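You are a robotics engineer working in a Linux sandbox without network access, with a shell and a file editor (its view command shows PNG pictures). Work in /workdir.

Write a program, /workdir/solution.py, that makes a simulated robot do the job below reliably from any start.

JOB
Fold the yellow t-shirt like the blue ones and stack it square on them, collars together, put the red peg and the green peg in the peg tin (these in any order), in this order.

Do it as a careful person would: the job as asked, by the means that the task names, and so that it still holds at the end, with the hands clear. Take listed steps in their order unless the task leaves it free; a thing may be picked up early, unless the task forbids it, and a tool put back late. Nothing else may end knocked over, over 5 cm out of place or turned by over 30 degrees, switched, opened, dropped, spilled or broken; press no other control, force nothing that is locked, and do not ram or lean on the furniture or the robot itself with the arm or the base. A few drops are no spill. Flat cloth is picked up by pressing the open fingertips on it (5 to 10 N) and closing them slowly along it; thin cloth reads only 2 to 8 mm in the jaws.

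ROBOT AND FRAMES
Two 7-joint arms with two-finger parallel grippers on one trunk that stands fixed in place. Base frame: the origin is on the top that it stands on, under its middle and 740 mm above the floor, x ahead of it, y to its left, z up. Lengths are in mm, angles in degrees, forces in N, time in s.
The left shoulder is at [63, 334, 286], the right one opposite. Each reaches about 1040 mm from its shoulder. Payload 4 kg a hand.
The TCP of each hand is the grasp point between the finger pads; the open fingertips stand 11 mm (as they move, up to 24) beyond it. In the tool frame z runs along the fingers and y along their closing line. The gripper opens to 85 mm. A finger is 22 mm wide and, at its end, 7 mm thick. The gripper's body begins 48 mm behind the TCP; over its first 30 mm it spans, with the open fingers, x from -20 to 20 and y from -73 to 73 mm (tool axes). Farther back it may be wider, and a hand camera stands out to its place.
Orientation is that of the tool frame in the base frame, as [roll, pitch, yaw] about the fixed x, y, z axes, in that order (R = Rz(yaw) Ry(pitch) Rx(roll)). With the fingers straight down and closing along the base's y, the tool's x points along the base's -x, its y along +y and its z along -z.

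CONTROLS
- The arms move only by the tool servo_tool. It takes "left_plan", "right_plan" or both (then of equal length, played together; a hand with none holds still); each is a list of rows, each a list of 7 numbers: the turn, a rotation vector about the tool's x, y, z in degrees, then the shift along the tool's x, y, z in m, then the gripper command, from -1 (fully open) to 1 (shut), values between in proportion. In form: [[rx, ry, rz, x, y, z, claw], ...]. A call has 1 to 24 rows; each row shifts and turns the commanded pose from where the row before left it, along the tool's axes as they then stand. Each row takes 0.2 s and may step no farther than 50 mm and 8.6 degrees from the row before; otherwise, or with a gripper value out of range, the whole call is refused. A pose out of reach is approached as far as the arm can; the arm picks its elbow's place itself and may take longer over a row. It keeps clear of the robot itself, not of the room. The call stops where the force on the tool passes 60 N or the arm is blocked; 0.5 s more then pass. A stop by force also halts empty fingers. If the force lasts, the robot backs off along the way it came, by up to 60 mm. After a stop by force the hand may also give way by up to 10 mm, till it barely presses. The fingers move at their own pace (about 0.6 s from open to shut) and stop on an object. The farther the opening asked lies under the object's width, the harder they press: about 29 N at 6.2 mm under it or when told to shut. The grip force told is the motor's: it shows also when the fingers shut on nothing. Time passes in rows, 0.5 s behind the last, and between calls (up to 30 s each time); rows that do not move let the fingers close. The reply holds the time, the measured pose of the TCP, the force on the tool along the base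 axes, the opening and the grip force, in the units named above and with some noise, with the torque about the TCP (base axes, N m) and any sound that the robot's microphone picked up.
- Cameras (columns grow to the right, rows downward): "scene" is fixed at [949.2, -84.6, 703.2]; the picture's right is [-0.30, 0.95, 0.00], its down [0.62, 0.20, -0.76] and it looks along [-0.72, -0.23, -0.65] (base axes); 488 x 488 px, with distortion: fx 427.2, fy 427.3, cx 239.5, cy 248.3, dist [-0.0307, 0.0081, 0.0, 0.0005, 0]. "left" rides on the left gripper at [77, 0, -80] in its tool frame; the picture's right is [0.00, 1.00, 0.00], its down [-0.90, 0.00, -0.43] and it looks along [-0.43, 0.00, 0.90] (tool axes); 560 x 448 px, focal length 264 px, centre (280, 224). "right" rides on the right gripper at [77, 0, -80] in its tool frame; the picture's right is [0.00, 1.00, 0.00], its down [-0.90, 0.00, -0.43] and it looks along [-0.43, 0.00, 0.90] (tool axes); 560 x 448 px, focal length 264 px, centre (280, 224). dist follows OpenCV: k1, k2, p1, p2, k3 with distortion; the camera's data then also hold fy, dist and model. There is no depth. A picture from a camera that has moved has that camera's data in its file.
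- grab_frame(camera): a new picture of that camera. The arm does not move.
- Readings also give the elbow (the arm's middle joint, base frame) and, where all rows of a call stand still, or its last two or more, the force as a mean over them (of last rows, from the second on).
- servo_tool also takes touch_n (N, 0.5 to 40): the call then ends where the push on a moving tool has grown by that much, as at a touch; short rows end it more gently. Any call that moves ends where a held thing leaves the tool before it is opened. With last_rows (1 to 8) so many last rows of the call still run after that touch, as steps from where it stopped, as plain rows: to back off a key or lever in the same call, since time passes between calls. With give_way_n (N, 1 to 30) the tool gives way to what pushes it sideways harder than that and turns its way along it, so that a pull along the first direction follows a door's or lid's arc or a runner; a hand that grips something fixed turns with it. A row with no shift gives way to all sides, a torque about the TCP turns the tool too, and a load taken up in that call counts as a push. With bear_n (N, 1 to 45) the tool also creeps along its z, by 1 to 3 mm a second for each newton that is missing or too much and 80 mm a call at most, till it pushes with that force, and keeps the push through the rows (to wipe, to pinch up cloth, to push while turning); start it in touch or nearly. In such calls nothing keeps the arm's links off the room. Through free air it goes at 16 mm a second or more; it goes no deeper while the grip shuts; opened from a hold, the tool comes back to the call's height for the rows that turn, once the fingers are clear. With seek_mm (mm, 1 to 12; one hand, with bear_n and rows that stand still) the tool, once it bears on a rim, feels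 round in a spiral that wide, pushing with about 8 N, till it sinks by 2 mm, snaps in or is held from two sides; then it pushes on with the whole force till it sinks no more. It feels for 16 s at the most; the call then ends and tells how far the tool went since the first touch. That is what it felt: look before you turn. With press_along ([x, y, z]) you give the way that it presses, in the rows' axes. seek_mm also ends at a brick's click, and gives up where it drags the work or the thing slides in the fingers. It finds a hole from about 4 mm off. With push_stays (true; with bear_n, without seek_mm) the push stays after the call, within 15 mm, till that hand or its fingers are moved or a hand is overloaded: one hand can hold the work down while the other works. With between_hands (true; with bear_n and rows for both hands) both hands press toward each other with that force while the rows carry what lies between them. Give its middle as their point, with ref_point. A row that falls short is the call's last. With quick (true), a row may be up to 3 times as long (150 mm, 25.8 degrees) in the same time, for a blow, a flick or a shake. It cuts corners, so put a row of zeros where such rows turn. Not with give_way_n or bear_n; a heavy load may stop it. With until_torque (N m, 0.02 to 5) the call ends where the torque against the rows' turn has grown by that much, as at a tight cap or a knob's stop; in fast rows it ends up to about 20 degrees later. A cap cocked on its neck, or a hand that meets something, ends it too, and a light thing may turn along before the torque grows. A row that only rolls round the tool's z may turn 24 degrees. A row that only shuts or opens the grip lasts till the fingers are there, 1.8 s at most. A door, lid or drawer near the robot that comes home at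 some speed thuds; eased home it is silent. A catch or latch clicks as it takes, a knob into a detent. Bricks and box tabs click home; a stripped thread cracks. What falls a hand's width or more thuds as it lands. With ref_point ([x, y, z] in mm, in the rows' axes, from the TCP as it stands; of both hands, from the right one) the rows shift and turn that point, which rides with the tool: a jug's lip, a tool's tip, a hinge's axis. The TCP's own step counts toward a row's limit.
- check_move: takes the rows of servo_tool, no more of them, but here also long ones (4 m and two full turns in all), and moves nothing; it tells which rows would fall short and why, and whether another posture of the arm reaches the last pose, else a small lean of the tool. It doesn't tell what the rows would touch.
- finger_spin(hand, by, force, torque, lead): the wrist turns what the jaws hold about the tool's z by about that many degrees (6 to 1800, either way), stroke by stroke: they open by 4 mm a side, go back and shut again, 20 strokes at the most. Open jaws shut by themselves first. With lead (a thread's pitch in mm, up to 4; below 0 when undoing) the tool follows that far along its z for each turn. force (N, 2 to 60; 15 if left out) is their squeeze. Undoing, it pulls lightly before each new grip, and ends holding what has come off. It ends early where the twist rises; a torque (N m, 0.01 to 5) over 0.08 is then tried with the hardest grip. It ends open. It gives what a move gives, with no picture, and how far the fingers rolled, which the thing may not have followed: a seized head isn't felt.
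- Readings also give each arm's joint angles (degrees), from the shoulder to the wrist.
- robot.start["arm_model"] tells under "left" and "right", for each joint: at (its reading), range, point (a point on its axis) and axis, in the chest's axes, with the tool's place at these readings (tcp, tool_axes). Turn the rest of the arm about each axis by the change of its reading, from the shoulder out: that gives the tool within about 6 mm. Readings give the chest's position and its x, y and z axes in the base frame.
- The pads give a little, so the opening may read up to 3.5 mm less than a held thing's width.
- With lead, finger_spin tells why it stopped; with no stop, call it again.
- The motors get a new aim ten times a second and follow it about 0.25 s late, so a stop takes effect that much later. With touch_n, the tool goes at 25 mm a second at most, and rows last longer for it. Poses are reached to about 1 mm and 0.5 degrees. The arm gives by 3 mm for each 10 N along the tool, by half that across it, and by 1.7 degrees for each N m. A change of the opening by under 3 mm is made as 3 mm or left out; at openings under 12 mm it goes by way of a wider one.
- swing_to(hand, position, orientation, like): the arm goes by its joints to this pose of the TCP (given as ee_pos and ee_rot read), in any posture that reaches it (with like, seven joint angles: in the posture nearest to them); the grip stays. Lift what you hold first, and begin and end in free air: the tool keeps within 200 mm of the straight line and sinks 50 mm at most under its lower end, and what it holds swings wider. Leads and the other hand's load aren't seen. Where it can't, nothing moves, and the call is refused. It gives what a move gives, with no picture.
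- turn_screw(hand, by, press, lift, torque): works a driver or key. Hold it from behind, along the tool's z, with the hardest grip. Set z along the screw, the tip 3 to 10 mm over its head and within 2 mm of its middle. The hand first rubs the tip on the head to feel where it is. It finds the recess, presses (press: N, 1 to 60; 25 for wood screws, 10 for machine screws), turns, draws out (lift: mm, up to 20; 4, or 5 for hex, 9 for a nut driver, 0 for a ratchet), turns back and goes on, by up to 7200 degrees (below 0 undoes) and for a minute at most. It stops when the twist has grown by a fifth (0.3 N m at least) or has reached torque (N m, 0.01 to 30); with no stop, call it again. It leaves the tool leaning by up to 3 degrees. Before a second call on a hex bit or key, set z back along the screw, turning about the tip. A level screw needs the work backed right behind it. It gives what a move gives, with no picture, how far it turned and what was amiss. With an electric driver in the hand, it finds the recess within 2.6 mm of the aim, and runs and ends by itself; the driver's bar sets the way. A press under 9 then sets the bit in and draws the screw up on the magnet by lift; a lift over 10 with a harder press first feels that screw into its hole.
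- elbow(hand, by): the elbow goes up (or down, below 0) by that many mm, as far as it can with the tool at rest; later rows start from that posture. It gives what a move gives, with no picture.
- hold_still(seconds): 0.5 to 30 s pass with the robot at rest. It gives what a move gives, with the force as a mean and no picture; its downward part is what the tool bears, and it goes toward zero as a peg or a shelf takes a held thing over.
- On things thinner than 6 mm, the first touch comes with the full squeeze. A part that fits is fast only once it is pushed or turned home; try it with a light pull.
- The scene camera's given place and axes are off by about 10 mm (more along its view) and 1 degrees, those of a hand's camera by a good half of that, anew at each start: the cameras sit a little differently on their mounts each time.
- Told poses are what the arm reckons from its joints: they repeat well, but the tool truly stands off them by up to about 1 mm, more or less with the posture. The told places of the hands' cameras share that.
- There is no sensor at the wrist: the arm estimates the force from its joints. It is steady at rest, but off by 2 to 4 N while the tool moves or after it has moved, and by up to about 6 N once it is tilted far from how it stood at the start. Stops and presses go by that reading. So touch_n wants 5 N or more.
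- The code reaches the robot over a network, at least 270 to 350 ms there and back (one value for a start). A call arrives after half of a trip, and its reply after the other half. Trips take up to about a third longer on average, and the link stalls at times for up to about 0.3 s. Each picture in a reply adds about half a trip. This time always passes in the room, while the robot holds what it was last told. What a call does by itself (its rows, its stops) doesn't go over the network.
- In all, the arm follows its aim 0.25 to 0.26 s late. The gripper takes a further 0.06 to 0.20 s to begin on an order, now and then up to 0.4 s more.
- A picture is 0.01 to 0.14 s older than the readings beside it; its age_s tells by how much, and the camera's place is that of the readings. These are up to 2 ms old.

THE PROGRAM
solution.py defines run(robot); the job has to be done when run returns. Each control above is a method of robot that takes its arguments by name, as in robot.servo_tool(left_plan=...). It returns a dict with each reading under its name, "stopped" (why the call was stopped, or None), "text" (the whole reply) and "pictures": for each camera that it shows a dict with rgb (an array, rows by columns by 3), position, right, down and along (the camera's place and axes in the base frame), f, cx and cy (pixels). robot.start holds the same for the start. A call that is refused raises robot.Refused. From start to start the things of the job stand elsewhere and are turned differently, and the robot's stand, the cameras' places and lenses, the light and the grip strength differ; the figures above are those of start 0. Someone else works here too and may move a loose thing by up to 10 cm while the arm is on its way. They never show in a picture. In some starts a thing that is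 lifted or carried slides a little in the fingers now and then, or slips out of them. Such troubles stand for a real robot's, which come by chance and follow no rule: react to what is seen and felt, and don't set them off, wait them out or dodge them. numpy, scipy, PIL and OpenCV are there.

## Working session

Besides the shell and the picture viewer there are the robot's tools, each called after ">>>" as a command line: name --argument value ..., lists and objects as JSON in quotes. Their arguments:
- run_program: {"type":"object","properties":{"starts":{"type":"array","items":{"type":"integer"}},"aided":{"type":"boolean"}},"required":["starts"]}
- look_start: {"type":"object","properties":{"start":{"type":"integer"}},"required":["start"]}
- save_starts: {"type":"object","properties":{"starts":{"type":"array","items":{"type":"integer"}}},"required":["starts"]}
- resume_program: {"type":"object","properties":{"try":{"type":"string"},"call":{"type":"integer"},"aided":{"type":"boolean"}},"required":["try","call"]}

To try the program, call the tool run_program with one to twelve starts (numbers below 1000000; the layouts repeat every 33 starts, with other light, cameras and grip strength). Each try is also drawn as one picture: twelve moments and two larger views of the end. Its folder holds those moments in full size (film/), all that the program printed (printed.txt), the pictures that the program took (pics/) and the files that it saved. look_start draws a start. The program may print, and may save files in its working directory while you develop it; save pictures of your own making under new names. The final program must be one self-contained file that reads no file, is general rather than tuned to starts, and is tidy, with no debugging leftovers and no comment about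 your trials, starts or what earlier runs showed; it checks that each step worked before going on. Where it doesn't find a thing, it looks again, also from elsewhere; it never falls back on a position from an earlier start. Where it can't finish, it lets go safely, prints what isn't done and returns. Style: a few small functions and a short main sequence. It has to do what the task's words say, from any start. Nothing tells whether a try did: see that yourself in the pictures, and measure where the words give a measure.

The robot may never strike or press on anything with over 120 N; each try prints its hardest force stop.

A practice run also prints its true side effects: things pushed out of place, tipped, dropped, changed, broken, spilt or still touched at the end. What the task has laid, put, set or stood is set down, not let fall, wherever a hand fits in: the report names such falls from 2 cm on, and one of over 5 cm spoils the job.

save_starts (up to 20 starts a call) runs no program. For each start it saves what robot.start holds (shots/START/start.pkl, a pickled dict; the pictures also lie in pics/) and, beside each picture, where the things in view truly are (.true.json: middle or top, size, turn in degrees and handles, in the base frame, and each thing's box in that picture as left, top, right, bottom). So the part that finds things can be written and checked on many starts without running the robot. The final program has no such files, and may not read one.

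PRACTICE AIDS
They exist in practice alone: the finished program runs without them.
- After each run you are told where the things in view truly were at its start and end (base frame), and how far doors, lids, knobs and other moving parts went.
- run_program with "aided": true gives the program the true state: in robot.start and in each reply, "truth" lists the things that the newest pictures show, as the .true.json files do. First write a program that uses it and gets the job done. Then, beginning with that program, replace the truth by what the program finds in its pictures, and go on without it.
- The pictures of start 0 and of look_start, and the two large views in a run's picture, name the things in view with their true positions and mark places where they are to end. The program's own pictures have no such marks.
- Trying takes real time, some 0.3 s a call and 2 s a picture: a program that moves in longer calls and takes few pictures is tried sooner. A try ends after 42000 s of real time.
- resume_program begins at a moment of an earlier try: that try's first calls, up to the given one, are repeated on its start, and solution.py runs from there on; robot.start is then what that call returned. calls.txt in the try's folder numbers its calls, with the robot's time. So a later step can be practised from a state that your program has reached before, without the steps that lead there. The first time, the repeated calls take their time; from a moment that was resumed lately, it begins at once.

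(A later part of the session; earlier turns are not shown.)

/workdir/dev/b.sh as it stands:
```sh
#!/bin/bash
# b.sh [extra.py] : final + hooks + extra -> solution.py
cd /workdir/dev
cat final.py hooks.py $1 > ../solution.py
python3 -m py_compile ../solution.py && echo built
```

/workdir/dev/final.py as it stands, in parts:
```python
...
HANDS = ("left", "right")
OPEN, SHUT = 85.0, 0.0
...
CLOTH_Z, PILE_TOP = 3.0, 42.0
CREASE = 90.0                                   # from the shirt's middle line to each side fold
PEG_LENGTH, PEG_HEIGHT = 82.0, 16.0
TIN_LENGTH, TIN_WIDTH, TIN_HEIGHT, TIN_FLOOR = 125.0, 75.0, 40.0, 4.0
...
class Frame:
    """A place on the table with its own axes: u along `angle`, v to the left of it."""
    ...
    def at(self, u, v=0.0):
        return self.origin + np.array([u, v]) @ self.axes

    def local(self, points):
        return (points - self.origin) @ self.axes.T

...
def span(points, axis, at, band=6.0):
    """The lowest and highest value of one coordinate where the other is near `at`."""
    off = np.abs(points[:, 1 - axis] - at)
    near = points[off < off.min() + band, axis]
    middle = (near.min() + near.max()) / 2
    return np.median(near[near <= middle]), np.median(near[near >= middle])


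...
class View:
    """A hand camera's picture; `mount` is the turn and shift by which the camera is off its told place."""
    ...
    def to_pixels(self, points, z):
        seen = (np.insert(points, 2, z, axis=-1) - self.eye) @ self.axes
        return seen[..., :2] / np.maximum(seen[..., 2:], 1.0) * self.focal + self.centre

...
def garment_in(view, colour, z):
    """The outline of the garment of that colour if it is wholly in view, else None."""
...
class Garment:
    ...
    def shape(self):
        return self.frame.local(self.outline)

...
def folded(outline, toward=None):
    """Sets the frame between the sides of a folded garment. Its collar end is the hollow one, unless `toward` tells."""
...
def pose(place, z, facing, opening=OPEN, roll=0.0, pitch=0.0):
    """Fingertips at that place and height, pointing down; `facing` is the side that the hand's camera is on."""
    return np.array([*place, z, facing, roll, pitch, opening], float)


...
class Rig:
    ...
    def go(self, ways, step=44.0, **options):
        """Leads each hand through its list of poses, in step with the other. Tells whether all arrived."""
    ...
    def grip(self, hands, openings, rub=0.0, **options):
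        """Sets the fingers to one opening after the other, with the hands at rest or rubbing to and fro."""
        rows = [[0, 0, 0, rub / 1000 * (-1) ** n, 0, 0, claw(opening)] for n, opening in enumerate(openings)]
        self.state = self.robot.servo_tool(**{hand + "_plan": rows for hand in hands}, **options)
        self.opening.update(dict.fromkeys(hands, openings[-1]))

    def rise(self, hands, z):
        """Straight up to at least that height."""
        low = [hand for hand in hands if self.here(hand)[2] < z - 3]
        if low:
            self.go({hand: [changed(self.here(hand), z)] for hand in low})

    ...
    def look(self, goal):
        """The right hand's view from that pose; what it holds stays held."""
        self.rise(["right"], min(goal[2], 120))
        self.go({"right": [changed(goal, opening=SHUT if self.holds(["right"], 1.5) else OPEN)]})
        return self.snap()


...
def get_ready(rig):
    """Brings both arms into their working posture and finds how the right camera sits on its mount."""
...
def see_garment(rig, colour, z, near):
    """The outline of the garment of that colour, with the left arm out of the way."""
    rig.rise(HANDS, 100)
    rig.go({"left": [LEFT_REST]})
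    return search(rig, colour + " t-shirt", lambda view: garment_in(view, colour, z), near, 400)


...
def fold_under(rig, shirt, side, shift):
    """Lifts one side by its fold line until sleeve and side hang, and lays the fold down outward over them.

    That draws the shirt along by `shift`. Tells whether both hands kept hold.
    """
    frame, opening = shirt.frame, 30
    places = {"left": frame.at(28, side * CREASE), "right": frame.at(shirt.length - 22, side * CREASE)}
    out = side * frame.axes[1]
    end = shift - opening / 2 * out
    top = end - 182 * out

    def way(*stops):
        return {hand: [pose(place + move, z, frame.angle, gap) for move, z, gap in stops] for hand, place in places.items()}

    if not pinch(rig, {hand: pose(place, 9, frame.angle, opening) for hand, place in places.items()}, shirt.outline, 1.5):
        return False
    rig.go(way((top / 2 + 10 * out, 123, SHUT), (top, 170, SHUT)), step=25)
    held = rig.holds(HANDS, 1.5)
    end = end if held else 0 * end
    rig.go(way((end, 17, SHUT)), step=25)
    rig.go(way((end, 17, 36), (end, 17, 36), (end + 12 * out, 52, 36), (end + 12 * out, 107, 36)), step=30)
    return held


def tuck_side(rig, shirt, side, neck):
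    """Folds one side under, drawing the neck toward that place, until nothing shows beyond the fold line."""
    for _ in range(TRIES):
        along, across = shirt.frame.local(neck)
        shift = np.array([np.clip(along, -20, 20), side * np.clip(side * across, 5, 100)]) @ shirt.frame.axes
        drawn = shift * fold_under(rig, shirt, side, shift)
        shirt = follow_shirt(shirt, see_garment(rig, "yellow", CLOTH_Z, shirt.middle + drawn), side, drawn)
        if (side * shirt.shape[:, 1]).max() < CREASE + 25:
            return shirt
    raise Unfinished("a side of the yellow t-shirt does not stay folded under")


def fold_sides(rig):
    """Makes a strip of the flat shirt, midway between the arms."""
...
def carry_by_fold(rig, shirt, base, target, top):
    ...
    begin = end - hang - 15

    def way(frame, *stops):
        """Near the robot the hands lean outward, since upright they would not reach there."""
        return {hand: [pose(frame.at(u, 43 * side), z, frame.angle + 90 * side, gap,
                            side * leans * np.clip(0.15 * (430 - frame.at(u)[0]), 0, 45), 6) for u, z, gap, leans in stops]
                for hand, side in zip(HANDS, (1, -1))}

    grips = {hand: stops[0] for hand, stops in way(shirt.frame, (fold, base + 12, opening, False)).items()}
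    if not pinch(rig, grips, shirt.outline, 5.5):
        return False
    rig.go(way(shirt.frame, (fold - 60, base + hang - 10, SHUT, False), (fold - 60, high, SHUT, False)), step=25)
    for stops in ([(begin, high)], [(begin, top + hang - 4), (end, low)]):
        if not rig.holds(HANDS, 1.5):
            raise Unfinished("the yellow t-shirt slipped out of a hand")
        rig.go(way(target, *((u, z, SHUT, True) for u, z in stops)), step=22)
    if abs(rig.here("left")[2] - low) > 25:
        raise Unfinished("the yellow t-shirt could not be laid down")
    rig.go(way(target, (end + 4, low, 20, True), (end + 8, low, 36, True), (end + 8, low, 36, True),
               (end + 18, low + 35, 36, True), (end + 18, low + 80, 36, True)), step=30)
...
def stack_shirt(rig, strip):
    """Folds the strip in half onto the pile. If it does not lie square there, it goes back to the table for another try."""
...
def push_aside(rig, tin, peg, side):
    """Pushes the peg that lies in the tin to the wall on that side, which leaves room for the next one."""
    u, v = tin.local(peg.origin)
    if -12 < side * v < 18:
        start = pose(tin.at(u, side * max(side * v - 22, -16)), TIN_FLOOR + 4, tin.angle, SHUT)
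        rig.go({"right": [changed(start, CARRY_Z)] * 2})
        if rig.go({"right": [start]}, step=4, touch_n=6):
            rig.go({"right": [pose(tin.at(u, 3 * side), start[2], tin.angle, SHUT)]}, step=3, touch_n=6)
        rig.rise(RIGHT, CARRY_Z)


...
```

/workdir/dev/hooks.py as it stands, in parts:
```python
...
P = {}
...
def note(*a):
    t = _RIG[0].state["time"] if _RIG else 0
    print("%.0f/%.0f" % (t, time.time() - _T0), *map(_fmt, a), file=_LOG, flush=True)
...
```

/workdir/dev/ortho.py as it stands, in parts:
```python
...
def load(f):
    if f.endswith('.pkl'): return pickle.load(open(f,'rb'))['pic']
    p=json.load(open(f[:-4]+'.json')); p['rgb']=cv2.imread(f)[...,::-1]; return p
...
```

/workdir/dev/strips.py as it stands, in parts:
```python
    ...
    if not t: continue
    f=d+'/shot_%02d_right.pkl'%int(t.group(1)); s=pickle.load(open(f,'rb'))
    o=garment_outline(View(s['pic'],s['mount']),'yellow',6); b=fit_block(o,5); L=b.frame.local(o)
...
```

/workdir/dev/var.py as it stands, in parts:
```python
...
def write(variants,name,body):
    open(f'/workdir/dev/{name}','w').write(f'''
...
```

```bash
cd /workdir; for s in 0 1 4 5 9 12 13 15 16 17 18 19; do echo == $s; grep -E "folded|lies_square|shirt_lies|pinch|GO|follow|flat_shirt|carry|fold_under" runs/013_start$s/log.txt | cut -c1-150 | sed 's/^[0-9]*\/[0-9]* //' | tr '\n' ';' | cut -c1-1100; echo; done; cat dev/tops.py; ls runs/013_start0 runs/013_start0/film
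```

```text
== 0
flat_shirt G(F(87.1,-140.5,4.3) 436x332);shirt_lies_along True;pinch True;fold_under True;follow_shirt G(F(96.5,-74.3,3.6) 435x265);shirt_lies_along True;pinch True;fold_under True;follow_shirt G(F(97.5,-79.6,3.2) 434x182);folded G(F(260.6,227.0,2.3) 221x182);folded G(F(90.7,-77.2,3.9) 439x179);shirt_lies_along True;pinch True;carry_by_fold True;folded G(F(248.8,235.0,0.3) 231x191);lies_square True;GO False stopped in row 11 (right hand): the force on the tool changed by as much as was asked; the [] {'right': array([ 0.7, -0.6,  0.1, -0.;

== 1
flat_shirt G(F(86.8,-140.4,4.1) 437x334);shirt_lies_along True;pinch True;fold_under True;follow_shirt G(F(98.7,-73.8,4.8) 436x262);shirt_lies_along True;pinch True;fold_under True;follow_shirt G(F(99.1,-79.2,4.9) 433x179);folded G(F(253.2,228.9,11.6) 221x182);folded G(F(91.6,-76.0,5.1) 439x176);shirt_lies_along True;pinch True;carry_by_fold True;folded G(F(245.1,235.1,11.3) 229x187);lies_square True;

== 4
flat_shirt G(F(84.9,-140.6,4.7) 437x333);shirt_lies_along True;pinch True;fold_under True;follow_shirt G(F(96.4,-73.0,4.4) 436x266);shirt_lies_along True;pinch True;fold_under True;follow_shirt G(F(97.5,-78.0,3.3) 436x173);folded G(F(272.4,272.5,-14.8) 222x183);folded G(F(89.6,-75.2,4.9) 442x171);shirt_lies_along True;pinch True;carry_by_fold True;folded G(F(263.9,281.9,-16.1) 231x192);lies_square True;

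== 5
flat_shirt G(F(99.2,-165.0,5.6) 435x332);shirt_lies_along True;pinch True;fold_under True;follow_shirt G(F(95.6,-72.8,4.3) 435x265);shirt_lies_along True;pinch True;fold_under True;follow_shirt G(F(95.1,-80.5,5.9) 434x189);folded G(F(153.2,255.7,-2.9) 224x182);folded G(F(86.4,-78.7,5.9) 441x186);shirt_lies_along True;pinch True;carry_by_fold True;folded G(F(141.8,259.9,-3.3) 230x201);lies_square True;

== 9
flat_shirt G(F(85.9,-140.7,4.3) 435x331);shirt_lies_along True;pinch True;fold_under True;follow_shirt G(F(97.2,-74.4,4.1) 434x264);shirt_lies_along True;pinch True;fold_under True;follow_shirt G(F(97.6,-83.5,4.3) 432x176);folded G(F(208.7,249.4,7.2) 221x183);folded G(F(89.1,-81.0,5.1) 439x174);shirt_lies_along True;pinch True;carry_by_fold True;folded G(F(200.0,236.9,11.1) 230x187);lies_square True;

== 12
flat_shirt G(F(86.7,-141.7,4.8) 435x332);shirt_lies_along True;pinch True;fold_under True;follow_shirt G(F(97.6,-73.7,4.3) 434x265);shirt_lies_along True;pinch True;fold_under True;follow_shirt G(F(98.6,-82.5,4.4) 433x177);folded G(F(265.5,262.3,-3.6) 223x184);folded G(F(91.6,-80.4,5.5) 439x174);shirt_lies_along True;pinch True;carry_by_fold True;folded G(F(257.3,268.0,-3.6) 233x191);lies_square True;GO False stopped in row 11 (right hand): the force on the tool changed by as much as was asked; the [] {'right': array([-0.4,  0.2,  0.3,  0.;

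== 13
flat_shirt G(F(85.9,-141.1,4.3) 437x334);shirt_lies_along True;pinch True;fold_under True;follow_shirt G(F(98.6,-74.1,4.9) 436x262);shirt_lies_along True;pinch True;fold_under True;follow_shirt G(F(97.9,-83.3,4.4) 433x179);folded G(F(294.1,239.0,6.9) 220x181);folded G(F(92.8,-80.2,4.7) 437x176);shirt_lies_along True;pinch True;carry_by_fold True;folded G(F(281.7,244.6,5.0) 231x193);lies_square True;

== 15
flat_shirt G(F(84.8,-140.1,4.4) 436x332);shirt_lies_along True;pinch True;fold_under True;follow_shirt G(F(98.0,-72.3,3.7) 434x263);shirt_lies_along True;pinch True;fold_under True;follow_shirt G(F(98.8,-77.1,3.7) 432x176);folded G(F(214.0,253.1,-7.6) 222x182);folded G(F(90.7,-76.9,4.7) 440x174);shirt_lies_along True;pinch True;carry_by_fold True;folded G(F(203.2,255.1,-7.3) 232x189);lies_square True;

== 16
flat_shirt G(F(84.4,-140.5,4.5) 438x333);shirt_lies_along True;pinch True;fold_under True;follow_shirt G(F(97.4,-73.9,4.1) 436x265);shirt_lies_along True;pinch True;fold_under True;follow_shirt G(F(97.6,-79.7,4.3) 436x179);folded G(F(242.7,234.4,6.6) 221x182);folded G(F(88.8,-79.5,5.3) 444x176);shirt_lies_along True;pinch True;carry_by_fold True;folded G(F(234.4,238.6,5.4) 233x201);lies_square True;

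== 17
flat_shirt G(F(86.9,-141.9,4.8) 436x332);shirt_lies_along True;pinch True;fold_under True;follow_shirt G(F(97.0,-73.8,4.7) 435x264);shirt_lies_along True;pinch True;fold_under True;follow_shirt G(F(97.0,-82.8,4.7) 434x173);folded G(F(280.8,248.3,-0.7) 222x183);folded G(F(91.0,-80.2,5.9) 439x170);shirt_lies_along True;pinch True;carry_by_fold True;folded G(F(275.0,249.2,-0.2) 226x187);lies_square True;

== 18
flat_shirt G(F(86.1,-138.9,4.1) 436x332);shirt_lies_along True;pinch True;fold_under True;follow_shirt G(F(95.8,-72.5,3.5) 434x263);shirt_lies_along True;pinch True;fold_under True;follow_shirt G(F(97.1,-80.1,3.8) 433x175);folded G(F(234.6,228.7,2.8) 221x182);folded G(F(89.9,-77.2,4.5) 439x173);shirt_lies_along True;pinch True;carry_by_fold True;folded G(F(225.0,229.4,3.2) 228x188);lies_square True;

== 19
flat_shirt G(F(85.5,-139.5,4.0) 438x333);shirt_lies_along True;pinch True;fold_under True;follow_shirt G(F(97.2,-73.3,4.2) 436x264);shirt_lies_along True;pinch True;fold_under True;follow_shirt G(F(96.1,-81.1,5.2) 436x182);folded G(F(258.3,245.3,5.9) 220x183);folded G(F(88.5,-78.9,5.5) 442x179);shirt_lies_along True;pinch True;carry_by_fold True;folded G(F(243.5,255.3,3.1) 234x197);lies_square True;

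import sys,glob,pickle,cv2,numpy as np,re
exec(''.join(open(f'/workdir/dev/p_{n}.py').read() for n in ('head','const','see')))
def ortho(f,z,c,half,s,ang=0):
    d=pickle.load(open(f,'rb')); v=View(d['pic'],d['mount'])
    a=np.arange(-half[0],half[0],s); b=np.arange(-half[1],half[1],s)
    g=c+np.stack(np.meshgrid(a,b,indexing='ij'),-1)@Frame(0,ang).axes
    px=v.to_pixels(g,z).astype('f4')
    return cv2.remap(np.ascontiguousarray(d['pic']['rgb'][...,::-1]),px[...,0],px[...,1],cv2.INTER_CUBIC)
if __name__=='__main__':
    run=int(sys.argv[1]); k=int(sys.argv[2]); ims=[]
    for d in sorted(glob.glob(f'/workdir/runs/{run:03d}_*'),key=lambda d:int(d.split('start')[1])):
        log=open(d+'/log.txt').read()
        m=re.search(r'pile Frame\(origin=array\(\[(.*?)\]\), angle=np.float64\((.*?)\)\)',log); t=re.search(r'shot (\d+) right\n\S+ top \[',log)
        if not m or not t: continue
        F=Frame(np.array(eval(m.group(1))),float(m.group(2)))
        fs=sorted(glob.glob(d+'/shot*right.pkl')); i=[n for n,f in enumerate(fs) if int(f.split('shot_')[1][:2])==int(t.group(1))][0]
        im=ortho(fs[min(i+k,len(fs)-1)],55,F.at(110),(155,140),0.62,F.angle)
        h,w=im.shape[:2]
        cv2.rectangle(im,(int(w/2-94.5/.62),int(h/2-114.5/.62)),(int(w/2+94.5/.62),int(h/2+114.5/.62)),(0,0,255),1)
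        cv2.putText(im,d.split('/')[-1],(2,14),0,0.5,(0,0,160),1); ims.append(im)
    while len(ims)%4: ims.append(ims[0]*0)
    cv2.imwrite('/tmp/a.png',np.vstack([np.hstack(ims[i:i+4]) for i in range(0,len(ims),4)]))
runs/013_start0:
calls.txt
film
film.png
log.txt
pics
printed.txt
shot_01_right.pkl
shot_02_right.pkl
shot_03_right.pkl
shot_04_right.pkl
shot_05_right.pkl
shot_06_right.pkl
shot_07_right.pkl
shot_08_right.pkl
shot_09_right.pkl
shot_10_right.pkl
shot_11_right.pkl
shot_12_right.pkl
shot_13_right.pkl
shot_14_right.pkl
shot_15_right.pkl
shot_16_right.pkl
shot_17_right.pkl
shot_18_right.pkl
shot_19_right.pkl
shot_20_right.pkl
shot_21_right.pkl
shot_22_right.pkl
shot_23_right.pkl
shot_24_right.pkl
shot_25_right.pkl
solution.py

runs/013_start0/film:
00_0s.png
01_18s.png
02_31s.png
03_54s.png
04_71s.png
05_96s.png
06_110s.png
07_133s.png
08_155s.png
09_189s.png
10_212s.png
11_242s.png
```

View /workdir/runs/013_start19/film.png

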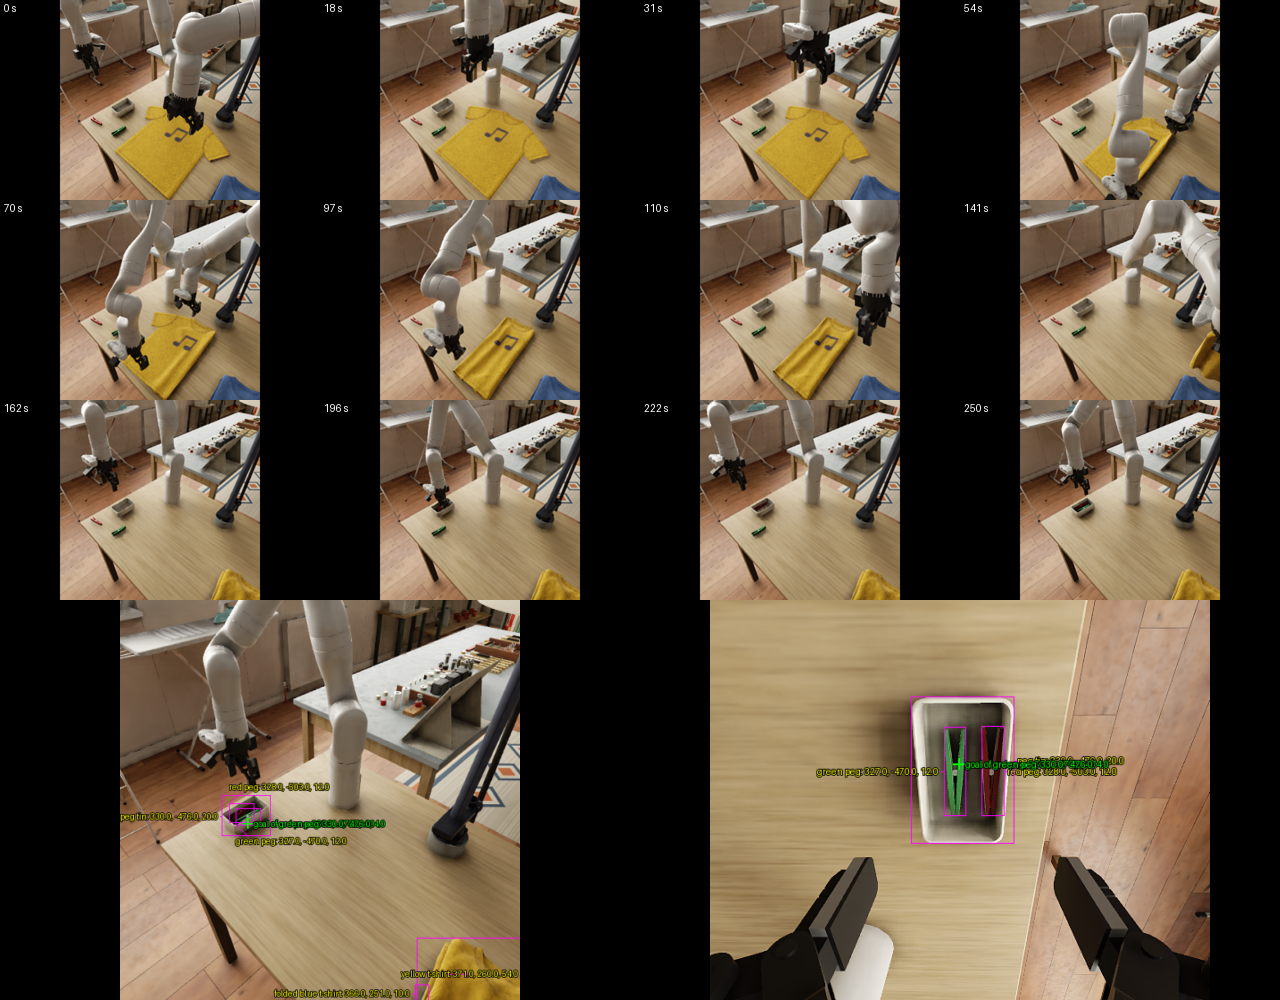

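```bash
cd /workdir && python3 - <<'E'
import pickle
d=pickle.load(open('runs/013_start19/shot_09_right.pkl','rb'))
print(d['truth'])
import subprocess
print(subprocess.getoutput('grep -E "shot|folded|lies_sq" runs/013_start19/log.txt | head -20'))
d=pickle.load(open('runs/013_start19/shot_13_right.pkl','rb'))
print(d['truth'])
E
```

```text
[{'name': 'yellow t-shirt', 'centre': [298.0, -61.0, 7.0], 'corners': [[515.0, 54.0, 2.0], [92.0, 4.0, 8.0], [115.0, -163.0, 14.0], [536.0, -129.0, 11.0]], 'top_z': 22.0, 'own_corners': [[533.0, -73.0, 2.0], [527.0, -14.0, 2.0], [194.0, -142.0, 1.0], [193.0, -24.0, 5.0]], 'lies_open': 0.53, 'neck': [99.0, -77.0, 2.0]}, {'name': 'red peg', 'centre': [496.0, -500.0, 8.0], 'size': [82.0, 18.0, 16.0], 'yaw': 100.0, 'tilt': 0, 'foot_top_z': [0.0, 16.0]}, {'name': 'peg tin', 'top': [330.0, -475.0, 4.0], 'size': [66.0, 116.0], 'yaw': 90.0}, {'name': 'green peg', 'centre': [446.0, -356.0, 8.0], 'size': [82.0, 18.0, 16.0], 'yaw': 175.0, 'tilt': 0, 'foot_top_z': [0.0, 16.0]}, {'name': 'dark tray', 'centre': [345.0, 500.0, 13.0], 'size': [225.0, 225.0, 25.0], 'yaw': 90.0, 'tilt': 0, 'foot_top_z': [0.0, 25.0]}, {'name': 'folded blue t-shirt', 'centre': [366.0, 258.0, 31.0], 'size': [189.0, 229.0, 21.0], 'yaw': 96.0, 'tilt': 0, 'foot_top_z': [21.0, 42.0]}, {'name': 'folded blue t-shirt', 'centre': [366.0, 251.0, 10.0], 'size': [189.0, 229.0, 21.0], 'yaw': 93.0, 'tilt': 0, 'foot_top_z': [-2.0, 22.0]}]
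14/29 shot 1 right
18/38 shot 2 right
22/46 shot 3 right
26/55 shot 4 right
31/69 shot 5 right
36/85 shot 6 right
64/1348 shot 7 right
70/1363 shot 8 right
101/2143 shot 9 right
108/2167 shot 10 right
108/2167 folded G(F(258.3,245.3,5.9) 220x183)
113/2183 shot 11 right
113/2183 folded G(F(88.5,-78.9,5.5) 442x179)
118/2200 shot 12 right
157/3323 shot 13 right
157/3323 folded G(F(243.5,255.3,3.1) 234x197)
157/3323 lies_square True
162/3336 shot 14 right
168/3354 shot 15 right
175/3377 shot 16 right
[{'name': 'yellow t-shirt', 'centre': [371.0, 260.0, 54.0], 'corners': [[462.0, 345.0, 59.0], [265.0, 358.0, 57.0], [280.0, 156.0, 59.0], [472.0, 182.0, 66.0]], 'top_z': 76.0, 'own_corners': [[275.0, 190.0, 50.0], [258.0, 308.0, 47.0], [329.0, 229.0, 46.0], [320.0, 296.0, 53.0]], 'lies_open': 0.28, 'neck': [259.0, 260.0, 44.0]}, {'name': 'red peg', 'centre': [496.0, -500.0, 8.0], 'size': [82.0, 18.0, 16.0], 'yaw': 100.0, 'tilt': 0, 'foot_top_z': [0.0, 16.0]}, {'name': 'peg tin', 'top': [330.0, -475.0, 4.0], 'size': [66.0, 116.0], 'yaw': 90.0}, {'name': 'green peg', 'centre': [446.0, -356.0, 8.0], 'size': [82.0, 18.0, 16.0], 'yaw': 175.0, 'tilt': 0, 'foot_top_z': [0.0, 16.0]}, {'name': 'folded blue t-shirt', 'centre': [366.0, 258.0, 31.0], 'size': [189.0, 229.0, 21.0], 'yaw': 96.0, 'tilt': 0, 'foot_top_z': [21.0, 42.0]}, {'name': 'dark tray', 'centre': [345.0, 500.0, 13.0], 'size': [225.0, 225.0, 25.0], 'yaw': 90.0, 'tilt': 0, 'foot_top_z': [0.0, 25.0]}, {'name': 'folded blue t-shirt', 'centre': [366.0, 251.0, 10.0], 'size': [189.0, 229.0, 21.0], 'yaw': 93.0, 'tilt': 0, 'foot_top_z': [-2.0, 22.0]}]
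```

```bash
cd /workdir && cat > dev/tops.py <<'E'
import sys,glob,pickle,cv2,numpy as np,re
exec(open('/workdir/dev/final.py').read())
def ortho(f,z,c,half,s,ang=0):
    d=pickle.load(open(f,'rb')); v=View(d['pic'],d['mount'])
    a=np.arange(-half[0],half[0],s); b=np.arange(-half[1],half[1],s)
    g=c+np.stack(np.meshgrid(a,b,indexing='ij'),-1)@Frame(0,ang).axes
    px=v.to_pixels(g,z).astype('f4')
    return cv2.remap(np.ascontiguousarray(d['pic']['rgb'][...,::-1]),px[...,0],px[...,1],cv2.INTER_CUBIC), d, v
if __name__=='__main__':
    run=int(sys.argv[1]); ims=[]; S=0.66
    for d in sorted(glob.glob(f'/workdir/runs/{run:03d}_*'),key=lambda d:int(d.split('start')[1])):
        log=open(d+'/log.txt').read()
        ts=re.findall(r'shot (\d+) right\n(?:\S+ folded .*\n)+\S+ lies_square',log)
        if not ts: print(d,'no top'); continue
        f=d+'/shot_%02d_right.pkl'%int(ts[-1]); D=pickle.load(open(f,'rb'))
        if D['truth']:
            b=max([t for t in D['truth'] if 'blue' in t['name']],key=lambda t:t['centre'][2]); F=Frame(np.array(b['centre'][:2]),b['yaw']-90)
            y=[t for t in D['truth'] if 'yellow' in t['name']][0]
        else:
            m=[m for m in re.findall(r'folded G\(F\((.*?),(.*?),(.*?)\) (\d+)x',log) if float(m[1])>150][-2]
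            F=Frame(np.array([float(m[0]),float(m[1])]),float(m[2])); F=Frame(F.at(float(m[3])/2),F.angle); y=None
        im,_,v=ortho(f,55,F.origin,(150,130),S,F.angle)
        o=F.local(garment_in(v,'yellow',55))
        print(d.split('/')[-1],'u %.0f..%.0f v %.0f..%.0f'%(o[:,0].min(),o[:,0].max(),o[:,1].min(),o[:,1].max()), 'size %.0f x %.0f'%tuple(np.ptp(o,axis=0)),
              'w@',[int(np.ptp(span(o,1,u))) for u in (-85,-50,0,50,90)], '' if y is None else ('top %.0f'%y['top_z'], 'neck',F.local(np.array(y['neck'][:2])).round().tolist(),'corners',F.local(np.array(y['corners'])[:,:2]).round().astype(int).tolist()))
        h,w=im.shape[:2]
        cv2.rectangle(im,(int(w/2-94.5/S),int(h/2-114.5/S)),(int(w/2+94.5/S),int(h/2+114.5/S)),(0,0,255),1)
        cv2.putText(im,d.split('/')[-1],(2,14),0,0.5,(0,0,160),1); ims.append(im)
    while len(ims)%4: ims.append(ims[0]*0)
    cv2.imwrite('/tmp/a.png',np.vstack([np.hstack(ims[i:i+4]) for i in range(0,len(ims),4)]))
E
python3 dev/tops.py 13
```

```text
013_start0 u -121..110 v -95..101 size 231 x 196 w@ [189, 193, 189, 183, 170] ('top 77', 'neck', [-108.0, 10.0], 'corners', [[100, 84], [-98, 100], [-103, -88], [103, -82]])
013_start1 u -113..115 v -90..102 size 229 x 192 w@ [191, 188, 186, 181, 170] ('top 72', 'neck', [-103.0, 10.0], 'corners', [[108, 78], [-91, 106], [-97, -90], [99, -80]])
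013_start4 u -121..108 v -101..109 size 229 x 210 w@ [205, 208, 190, 178, 167] ('top 80', 'neck', [-105.0, 11.0], 'corners', [[-98, 99], [-93, -96], [105, -83], [104, 76]])
013_start5 u -120..108 v -107..107 size 229 x 213 w@ [209, 207, 200, 188, 180] ('top 74', 'neck', [-105.0, 10.0], 'corners', [[-94, 102], [-89, -107], [98, -90], [103, 86]])
013_start9 u -117..113 v -108..91 size 230 x 198 w@ [188, 193, 189, 176, 168] ('top 77', 'neck', [-104.0, -0.0], 'corners', [[98, 80], [-102, 80], [-91, -103], [109, -84]])
013_start12 u -118..115 v -98..106 size 233 x 204 w@ [201, 200, 189, 185, 174] ('top 77', 'neck', [-103.0, 20.0], 'corners', [[-90, 107], [-96, -100], [102, -90], [108, 86]])
013_start13 u -120..110 v -100..108 size 230 x 208 w@ [196, 205, 193, 176, 164] ('top 80', 'neck', [-107.0, 18.0], 'corners', [[102, 73], [-95, 106], [-105, -81], [100, -83]])
013_start15 u -120..111 v -105..94 size 230 x 199 w@ [189, 187, 190, 181, 167] ('top 79', 'neck', [-104.0, 7.0], 'corners', [[-91, 95], [-80, -105], [108, -83], [103, 84]])
013_start16 u -117..116 v -106..110 size 233 x 216 w@ [204, 213, 200, 187, 168] ('top 81', 'neck', [-105.0, 9.0], 'corners', [[104, 75], [-80, 112], [-90, -97], [103, -88]])
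013_start17 u -116..111 v -99..99 size 226 x 197 w@ [193, 194, 186, 176, 172] ('top 76', 'neck', [-106.0, 11.0], 'corners', [[-96, 100], [-95, -96], [100, -85], [108, 76]])
013_start18 u -118..110 v -101..99 size 228 x 200 w@ [190, 195, 186, 176, 169] ('top 75', 'neck', [-103.0, 3.0], 'corners', [[101, 80], [-96, 93], [-100, -92], [98, -85]])
013_start19 u -119..113 v -101..115 size 232 x 216 w@ [213, 210, 197, 184, 171] ('top 76', 'neck', [-106.0, 13.0], 'corners', [[105, 76], [-90, 110], [-96, -92], [97, -87]])
```

View /tmp/a.png

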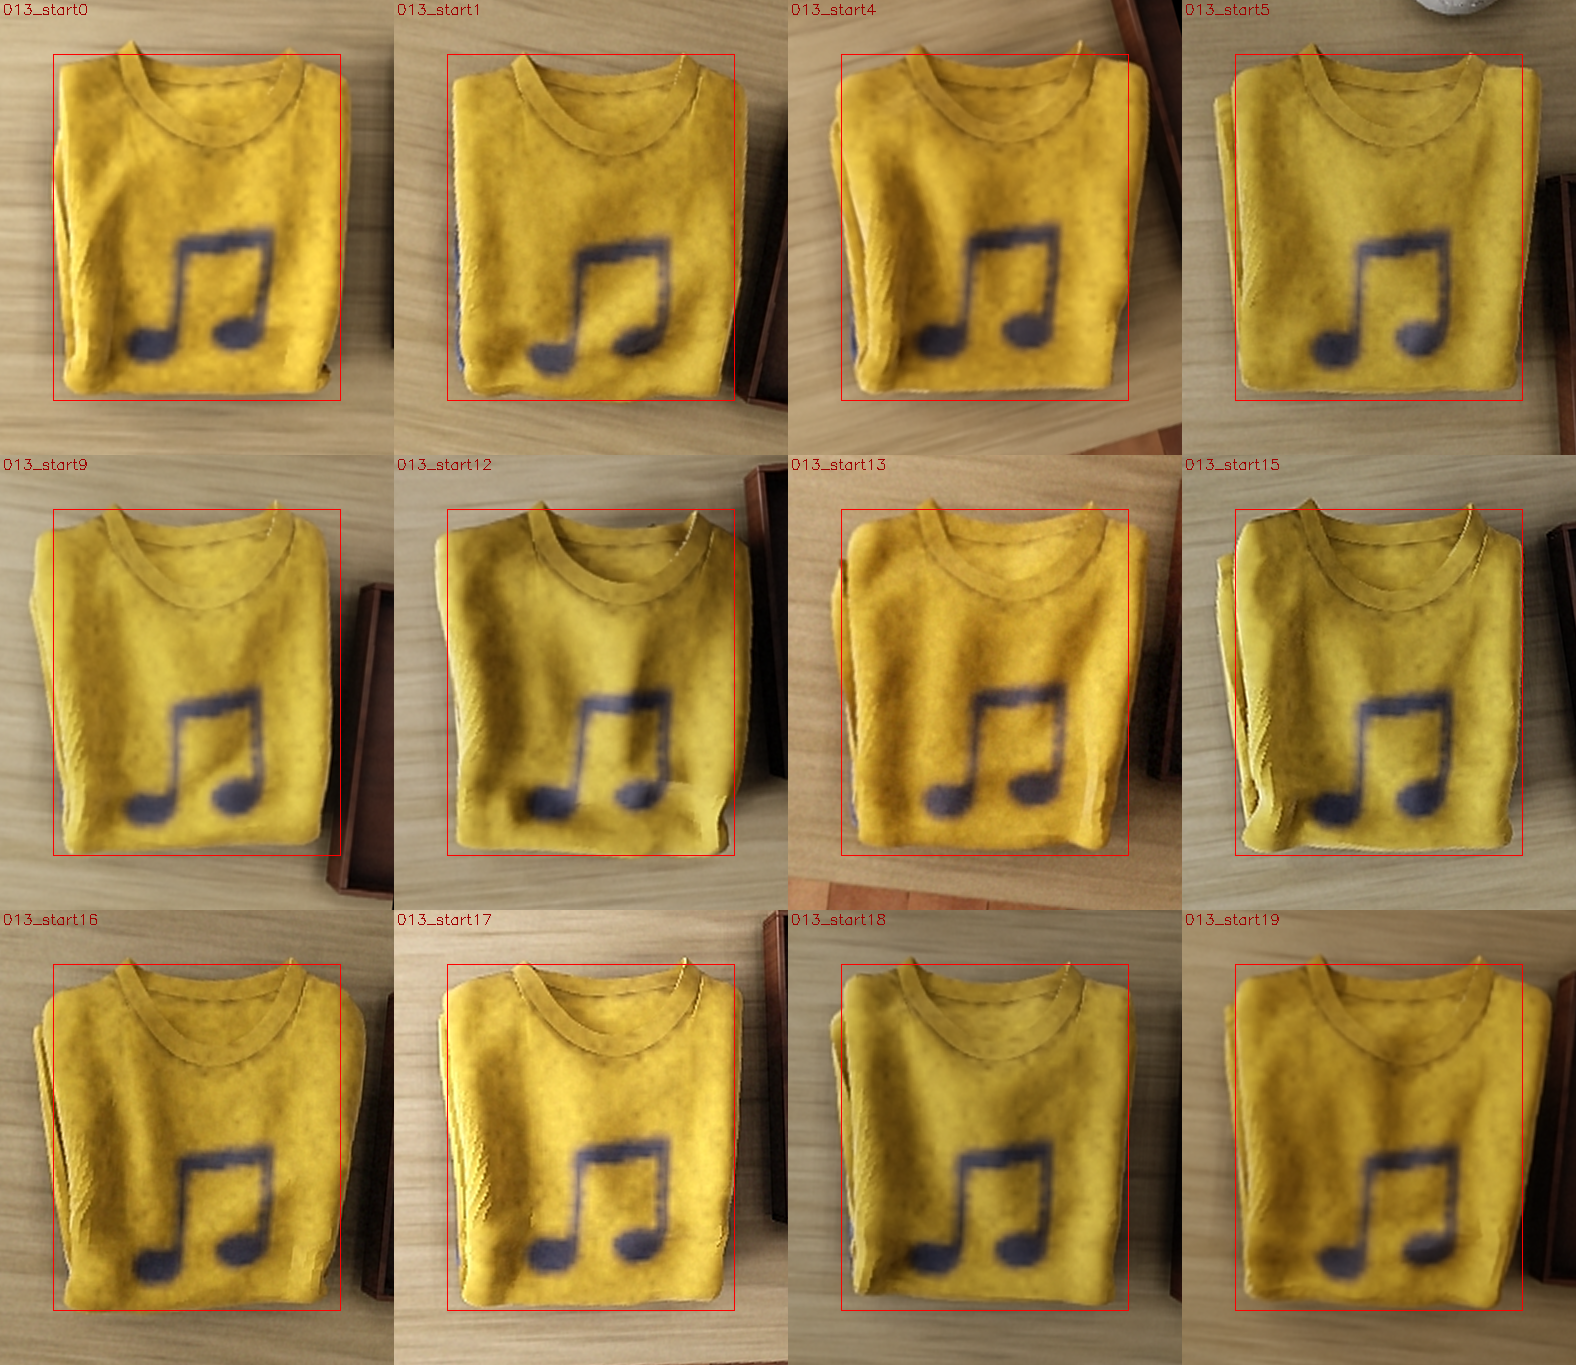

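```bash
cd /workdir && cat > dev/strips.py <<'E'
import sys
sys.argv=[sys.argv[0]]+sys.argv[1:]
src=open('/workdir/dev/tops.py').read().split("if __name__")[0]; exec(src)
run=int(sys.argv[1]); ims=[]; S=0.95
for d in sorted(glob.glob(f'/workdir/runs/{run:03d}_*'),key=lambda d:int(d.split('start')[1])):
    log=open(d+'/log.txt').read()
    m=[m for m in re.findall(r'shot (\d+) right\n\S+ folded G\(F\((.*?),(.*?),(.*?)\) (\d+)x',log) if int(m[4])>330]
    if not m: continue
    m=m[0]; F=Frame(np.array([float(m[1]),float(m[2])]),float(m[3]))
    im,D,v=ortho(d+'/shot_%02d_right.pkl'%int(m[0]),9,F.at(220),(240,120),S,F.angle)
    o=F.local(garment_in(v,'yellow',9))
    y=[t for t in D['truth'] or [] if 'yellow' in t['name']]
    w=[l for l in log.split('\n') if ' grip ' in l and 'w50' not in l and 'w30' not in l]
    print(d.split('/')[-1],[int(np.ptp(span(o,1,u))) for u in (30,70,120,170,220,270,320,370,420)], F.local(np.array(y[0]['neck'][:2])).round() if y else '', F.local(np.array(y[0]['own_corners'])[:,:2]).round().astype(int).tolist() if y else '', [re.findall(r' w(\S+)',l) for l in w[:3]])
    cv2.putText(im,d.split('/')[-1],(2,14),0,0.5,(0,0,160),1); ims.append(im)
while len(ims)%6: ims.append(ims[0]*0)
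cv2.imwrite('/tmp/a.png',np.vstack([np.hstack(ims[i:i+6]) for i in range(0,len(ims),6)]))
E
python3 dev/strips.py 13; sed -n '/shot 12/,/shot 13/p' runs/013_start19/log.txt | cut -c1-200;  sed -n '/shot 12/,/shot 13/p' runs/013_start1/log.txt | cut -c1-200
```

```text
013_start0 [175, 177, 175, 176, 177, 180, 181, 182, 180] [10.  0.] [[441, -38], [442, 32], [99, -67], [101, 56]] [['4.8', '4.8'], ['4.8', '4.8'], ['7.6', '7.1']]
013_start1 [178, 176, 173, 174, 179, 180, 176, 176, 174] [9. 0.] [[441, -36], [439, 29], [96, -69], [102, 49]] [['5.6', '5.9'], ['5.6', '5.6'], ['7.3', '7.3']]
013_start4 [170, 173, 170, 169, 170, 170, 171, 171, 172] [12.  1.] [[441, -26], [444, 12], [108, -68], [96, 64]] [['4.8', '4.8'], ['29.7', '29.7'], ['5.3', '4.8']]
013_start5 [178, 179, 176, 178, 184, 188, 189, 190, 191] [11.  1.] [[444, -42], [442, 32], [101, -66], [100, 57]] [['3.7', '5.3'], ['5.3', '5.9'], ['8.4', '8.1']]
013_start9 [175, 175, 171, 170, 172, 175, 176, 177, 176] [12.  2.] [[440, -28], [444, 28], [101, -69], [97, 59]] [['4.8', '6.0'], ['6.0', '6.0'], ['7.2', '7.2']]
013_start12 [174, 175, 173, 170, 173, 174, 176, 175, 175] [10.  4.] [[435, -35], [440, 26], [96, -68], [87, 51]] [['4.3', '4.9'], ['4.1', '4.9'], ['7.5', '6.7']]
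013_start13 [173, 177, 172, 172, 175, 177, 176, 179, 177] [11.  3.] [[438, -41], [440, 29], [101, -65], [95, 55]] [['3.6', '5.6'], ['5.2', '2.4'], ['8.0', '7.1']]
013_start15 [173, 175, 171, 170, 172, 174, 179, 179, 179] [13.  3.] [[440, -32], [444, 29], [106, -66], [90, 56]] [['4.5', '4.8'], ['4.8', '4.8'], ['7.2', '8.5']]
013_start16 [176, 178, 174, 174, 175, 176, 178, 178, 180] [13.  3.] [[439, -25], [445, 24], [102, -69], [89, 56]] [['4.7', '4.7'], ['4.3', '5.8'], ['7.6', '7.9']]
013_start17 [170, 173, 171, 169, 170, 170, 169, 170, 173] [10.  6.] [[436, -24], [440, 15], [96, -71], [91, 52]] [['4.8', '3.6'], ['4.4', '4.8'], ['6.8', '7.2']]
013_start18 [175, 172, 172, 169, 172, 173, 174, 177, 179] [10. -2.] [[441, -33], [442, 31], [97, -71], [97, 64]] [['4.4', '4.8'], ['5.6', '2.9'], ['7.5', '8.5']]
013_start19 [174, 179, 176, 175, 178, 179, 179, 182, 184] [11.  1.] [[443, -37], [443, 23], [99, -73], [109, 45]] [['29.7', '29.9'], ['3.7', '5.3'], ['3.7', '4.8']]
118/2200 shot 12 right
118/2200 shirt_lies_along True
122/2291 grip  | l [313.7 -14.8   2.8  95.5] Fz3.9 w50.4 | r [321.7 -98.8   6.1 -84.5] Fz2.0 w50.4
124/2367 grip  | l [313.6 -15.    2.3  95.5] Fz7.4 w50.4 | r [321.5 -98.1   2.6 -84.4] Fz7.9 w50.4
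133/2831 grip  | l [314.3 -16.2   5.6  95.4] Fz8.5 w8.5 | r [322.  -98.1   6.3 -84.5] Fz7.7 w7.6
133/2831 pinch True
137/2982 held | l [253.6 -18.9 258.7  95.4] Fz-1.5 w8.1 | r [ 263.  -103.8  259.3  -84.5] Fz0.7 w6.9
141/3092 held | l [231.2 286.4 262.   96.2] Fz-0.9 w7.6 | r [240.9 200.5 262.8 -83.8] Fz2.6 w6.9
145/3233 held | l [452.7 306.7  56.3  95.7] Fz0.7 w7.1 | r [459.7 222.9  55.9 -84.3] Fz4.1 w6.9
147/3294 carry_by_fold True
157/3323 shot 13 right
120/1737 shot 12 right
120/1737 shirt_lies_along True
124/1841 grip  | l [315.6 -14.4   2.4  95.2] Fz9.0 w50.8 | r [322.6 -97.8   3.  -84.8] Fz6.4 w50.4
128/2058 grip  | l [316.1 -14.9   5.9  95.1] Fz9.1 w7.3 | r [323.4 -97.4   5.9 -84.7] Fz8.1 w7.3
128/2058 pinch True
132/2238 held | l [254.4 -18.1 256.2  95. ] Fz0.1 w6.3 | r [ 262.7 -103.7  257.8  -84.9] Fz-1.0 w6.6
135/2433 held | l [225.8 267.2 260.8 101.4] Fz-0.5 w5.9 | r [244.2 182.8 259.6 -78.7] Fz-0.6 w6.3
139/2659 held | l [437.8 312.4  55.9 101.7] Fz3.2 w6.3 | r [455.9 226.2  57.3 -78.4] Fz3.2 w6.3
141/2765 carry_by_fold True
152/2799 shot 13 right
```

View /tmp/a.png

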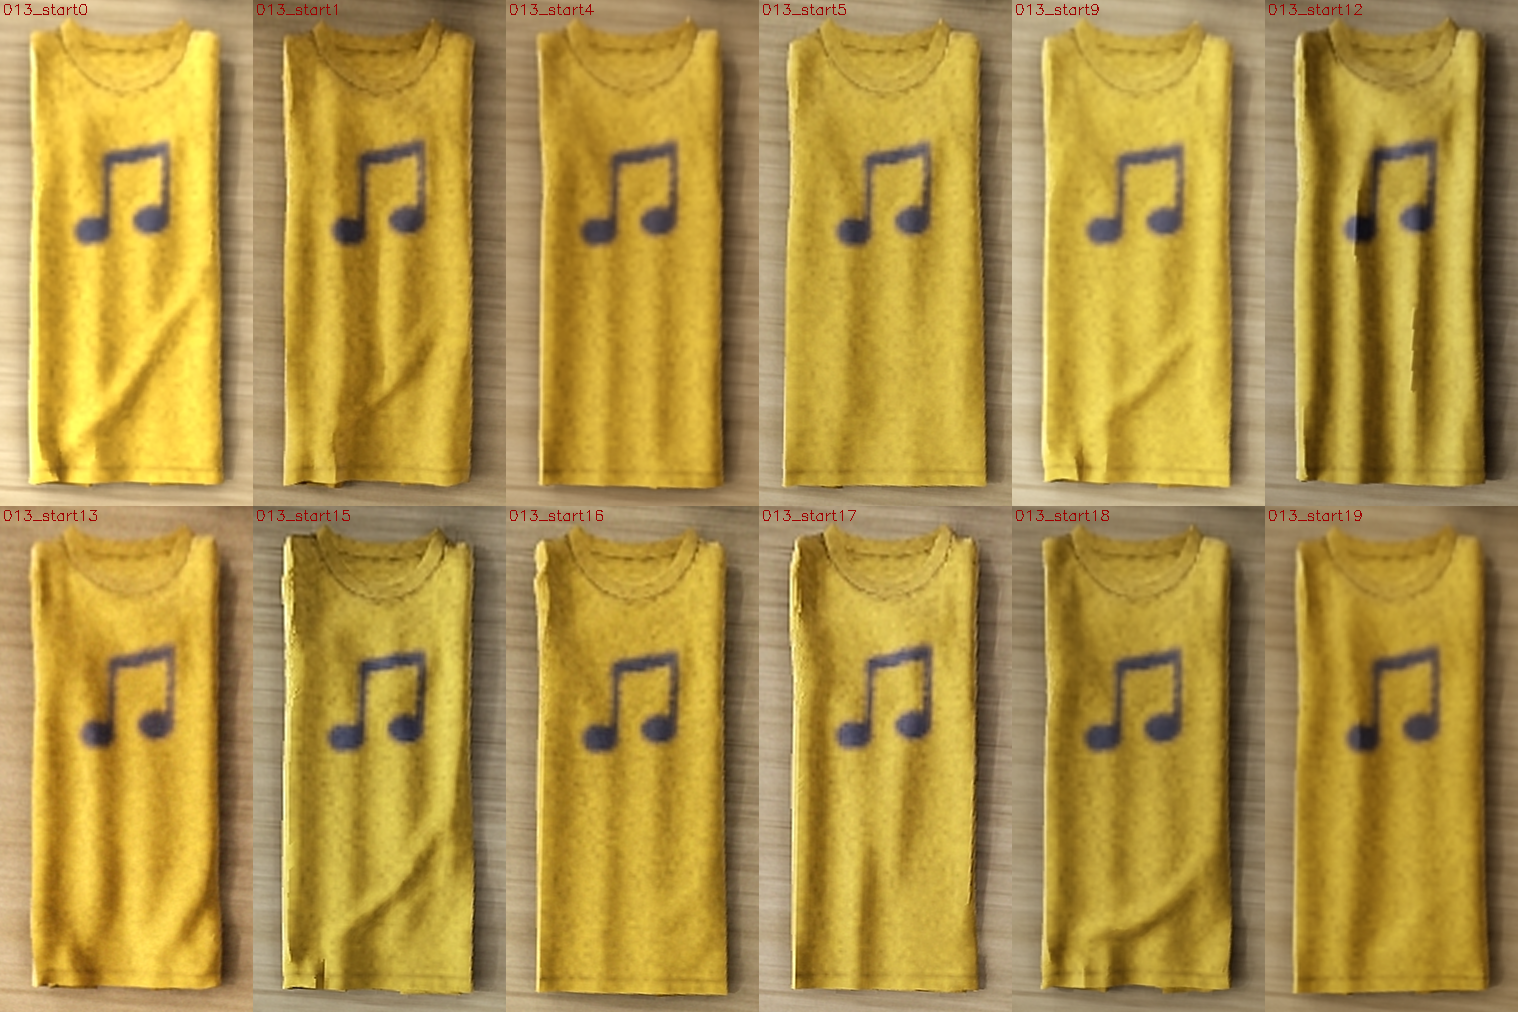

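```bash
cd /workdir && cat dev/var.py && cp dev/final.py dev/old/final_013.py && python3 - <<'E'
s=open('dev/final.py').read()
s=s.replace('''CREASE = 90.0                                   # from the shirt's middle line to each side fold
''','''NECK_CREASE, HEM_CREASE = 86.0, 89.0            # from the shirt's middle line to each side fold
SKEW = 2.0                                      # of the cross fold, so that the halves hang in line
''')
s=s.replace('''frame.at(28, side * CREASE), "right": frame.at(shirt.length - 22, side * CREASE)}''','''frame.at(28, side * NECK_CREASE), "right": frame.at(shirt.length - 22, side * HEM_CREASE)}''')
s=s.replace('.max() < CREASE + 25','.max() < HEM_CREASE + 25')
s=s.replace('''    grips = {hand: stops[0] for hand, stops in way(shirt.frame, (fold, base + 12, opening, False)).items()}
''','''    source = Frame(shirt.frame.at(fold), shirt.frame.angle - SKEW * is_strip)
    grips = {hand: stops[0] for hand, stops in way(source, (0, base + 12, opening, False)).items()}
''')
s=s.replace('''way(shirt.frame, (fold - 60, base + hang - 10, SHUT, False), (fold - 60, high, SHUT, False))''','''way(source, (-60, base + hang - 10, SHUT, False), (-60, high, SHUT, False))''')
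s=s.replace('pose(tin.at(u, 3 * side), start[2]','pose(tin.at(u, 0), start[2]')
open('dev/final.py','w').write(s)
E
grep -n "CREASE\|SKEW" dev/final.py
```

```text
import pickle,sys,json
def keys(variants):
    return {str(round(pickle.load(open(f'/workdir/shots/{s}/start.pkl','rb'))['left_ee_pos'][0]))+','+str(round(pickle.load(open(f'/workdir/shots/{s}/start.pkl','rb'))['right_ee_pos'][0])):v for s,v in variants.items()}
def write(variants,name,body):
    open(f'/workdir/dev/{name}','w').write(f'''
VARIANTS = {keys(variants)!r}
def run(robot):
    P.update(VARIANTS.get("%d,%d" % (round(robot.start["left_ee_pos"][0]), round(robot.start["right_ee_pos"][0])), {{}}))
    rig = Rig(robot); note(P)
    try:
{body}
    except Exception:
        print(traceback.format_exc()[-600:])
''')
19:NECK_CREASE, HEM_CREASE = 86.0, 89.0            # from the shirt's middle line to each side fold
20:SKEW = 2.0                                      # of the cross fold, so that the halves hang in line
524:    places = {"left": frame.at(28, side * NECK_CREASE), "right": frame.at(shirt.length - 22, side * HEM_CREASE)}
549:        if (side * shirt.shape[:, 1]).max() < HEM_CREASE + 25:
583:    source = Frame(shirt.frame.at(fold), shirt.frame.angle - SKEW * is_strip)
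```

```bash
cd /workdir && python3 - <<'E'
import sys; sys.path.insert(0,'dev')
import var
V={4:dict(skew=2),16:dict(skew=2),13:dict(skew=2),1:dict(skew=2,redo=1),15:dict(skew=2),17:dict(skew=2,redo=1),
   19:dict(skew=4),12:dict(skew=4),5:dict(skew=4),0:dict(skew=4),9:dict(skew=4,redo=1),18:dict(skew=4)}
body='''        g = globals()
        g["SKEW"] = P.get("skew", 2)
        get_ready(rig)
        if P.get("redo"):
            real, count = g["lies_square"], [0]
            def fake(*a):
                count[0] += 1
                return real(*a) and count[0] > 1
            g["lies_square"] = fake
        shirt, pile = stack_shirt(rig, fold_sides(rig))
        F = Frame(pile.middle, pile.frame.angle)
        def sides():
            rig.look(pose(F.at(0, -190), 70, F.angle + 90, pitch=-25))
            rig.look(pose(F.at(130, 0), 130, F.angle, pitch=15))
        sides()
        if not P.get("redo"):
            rig.rise(HANDS, 160)
            def way(*stops):
                return {hand: [pose(F.at(u, 66 * side), z, F.angle + 90 * side, 20, side * np.clip(0.15 * (430 - F.at(u)[0]), 0, 45), 0) for u, z in stops] for hand, side in zip(HANDS, (1, -1))}
            rig.go(way((92, 160), (92, 90)))
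            rig.go(way((92, 54)), step=20)
            rig.grip(HANDS, [20] * 6, bear_n=10)
            rig.go(way((92, 120)), step=20)
            shirt = folded(see_garment(rig, "yellow", 51, F.origin), F.angle)
            note("pressed")
            sides()
'''
var.write(V,'e10.py',body)
E
dev/b.sh e10.py
```

```text
built
```

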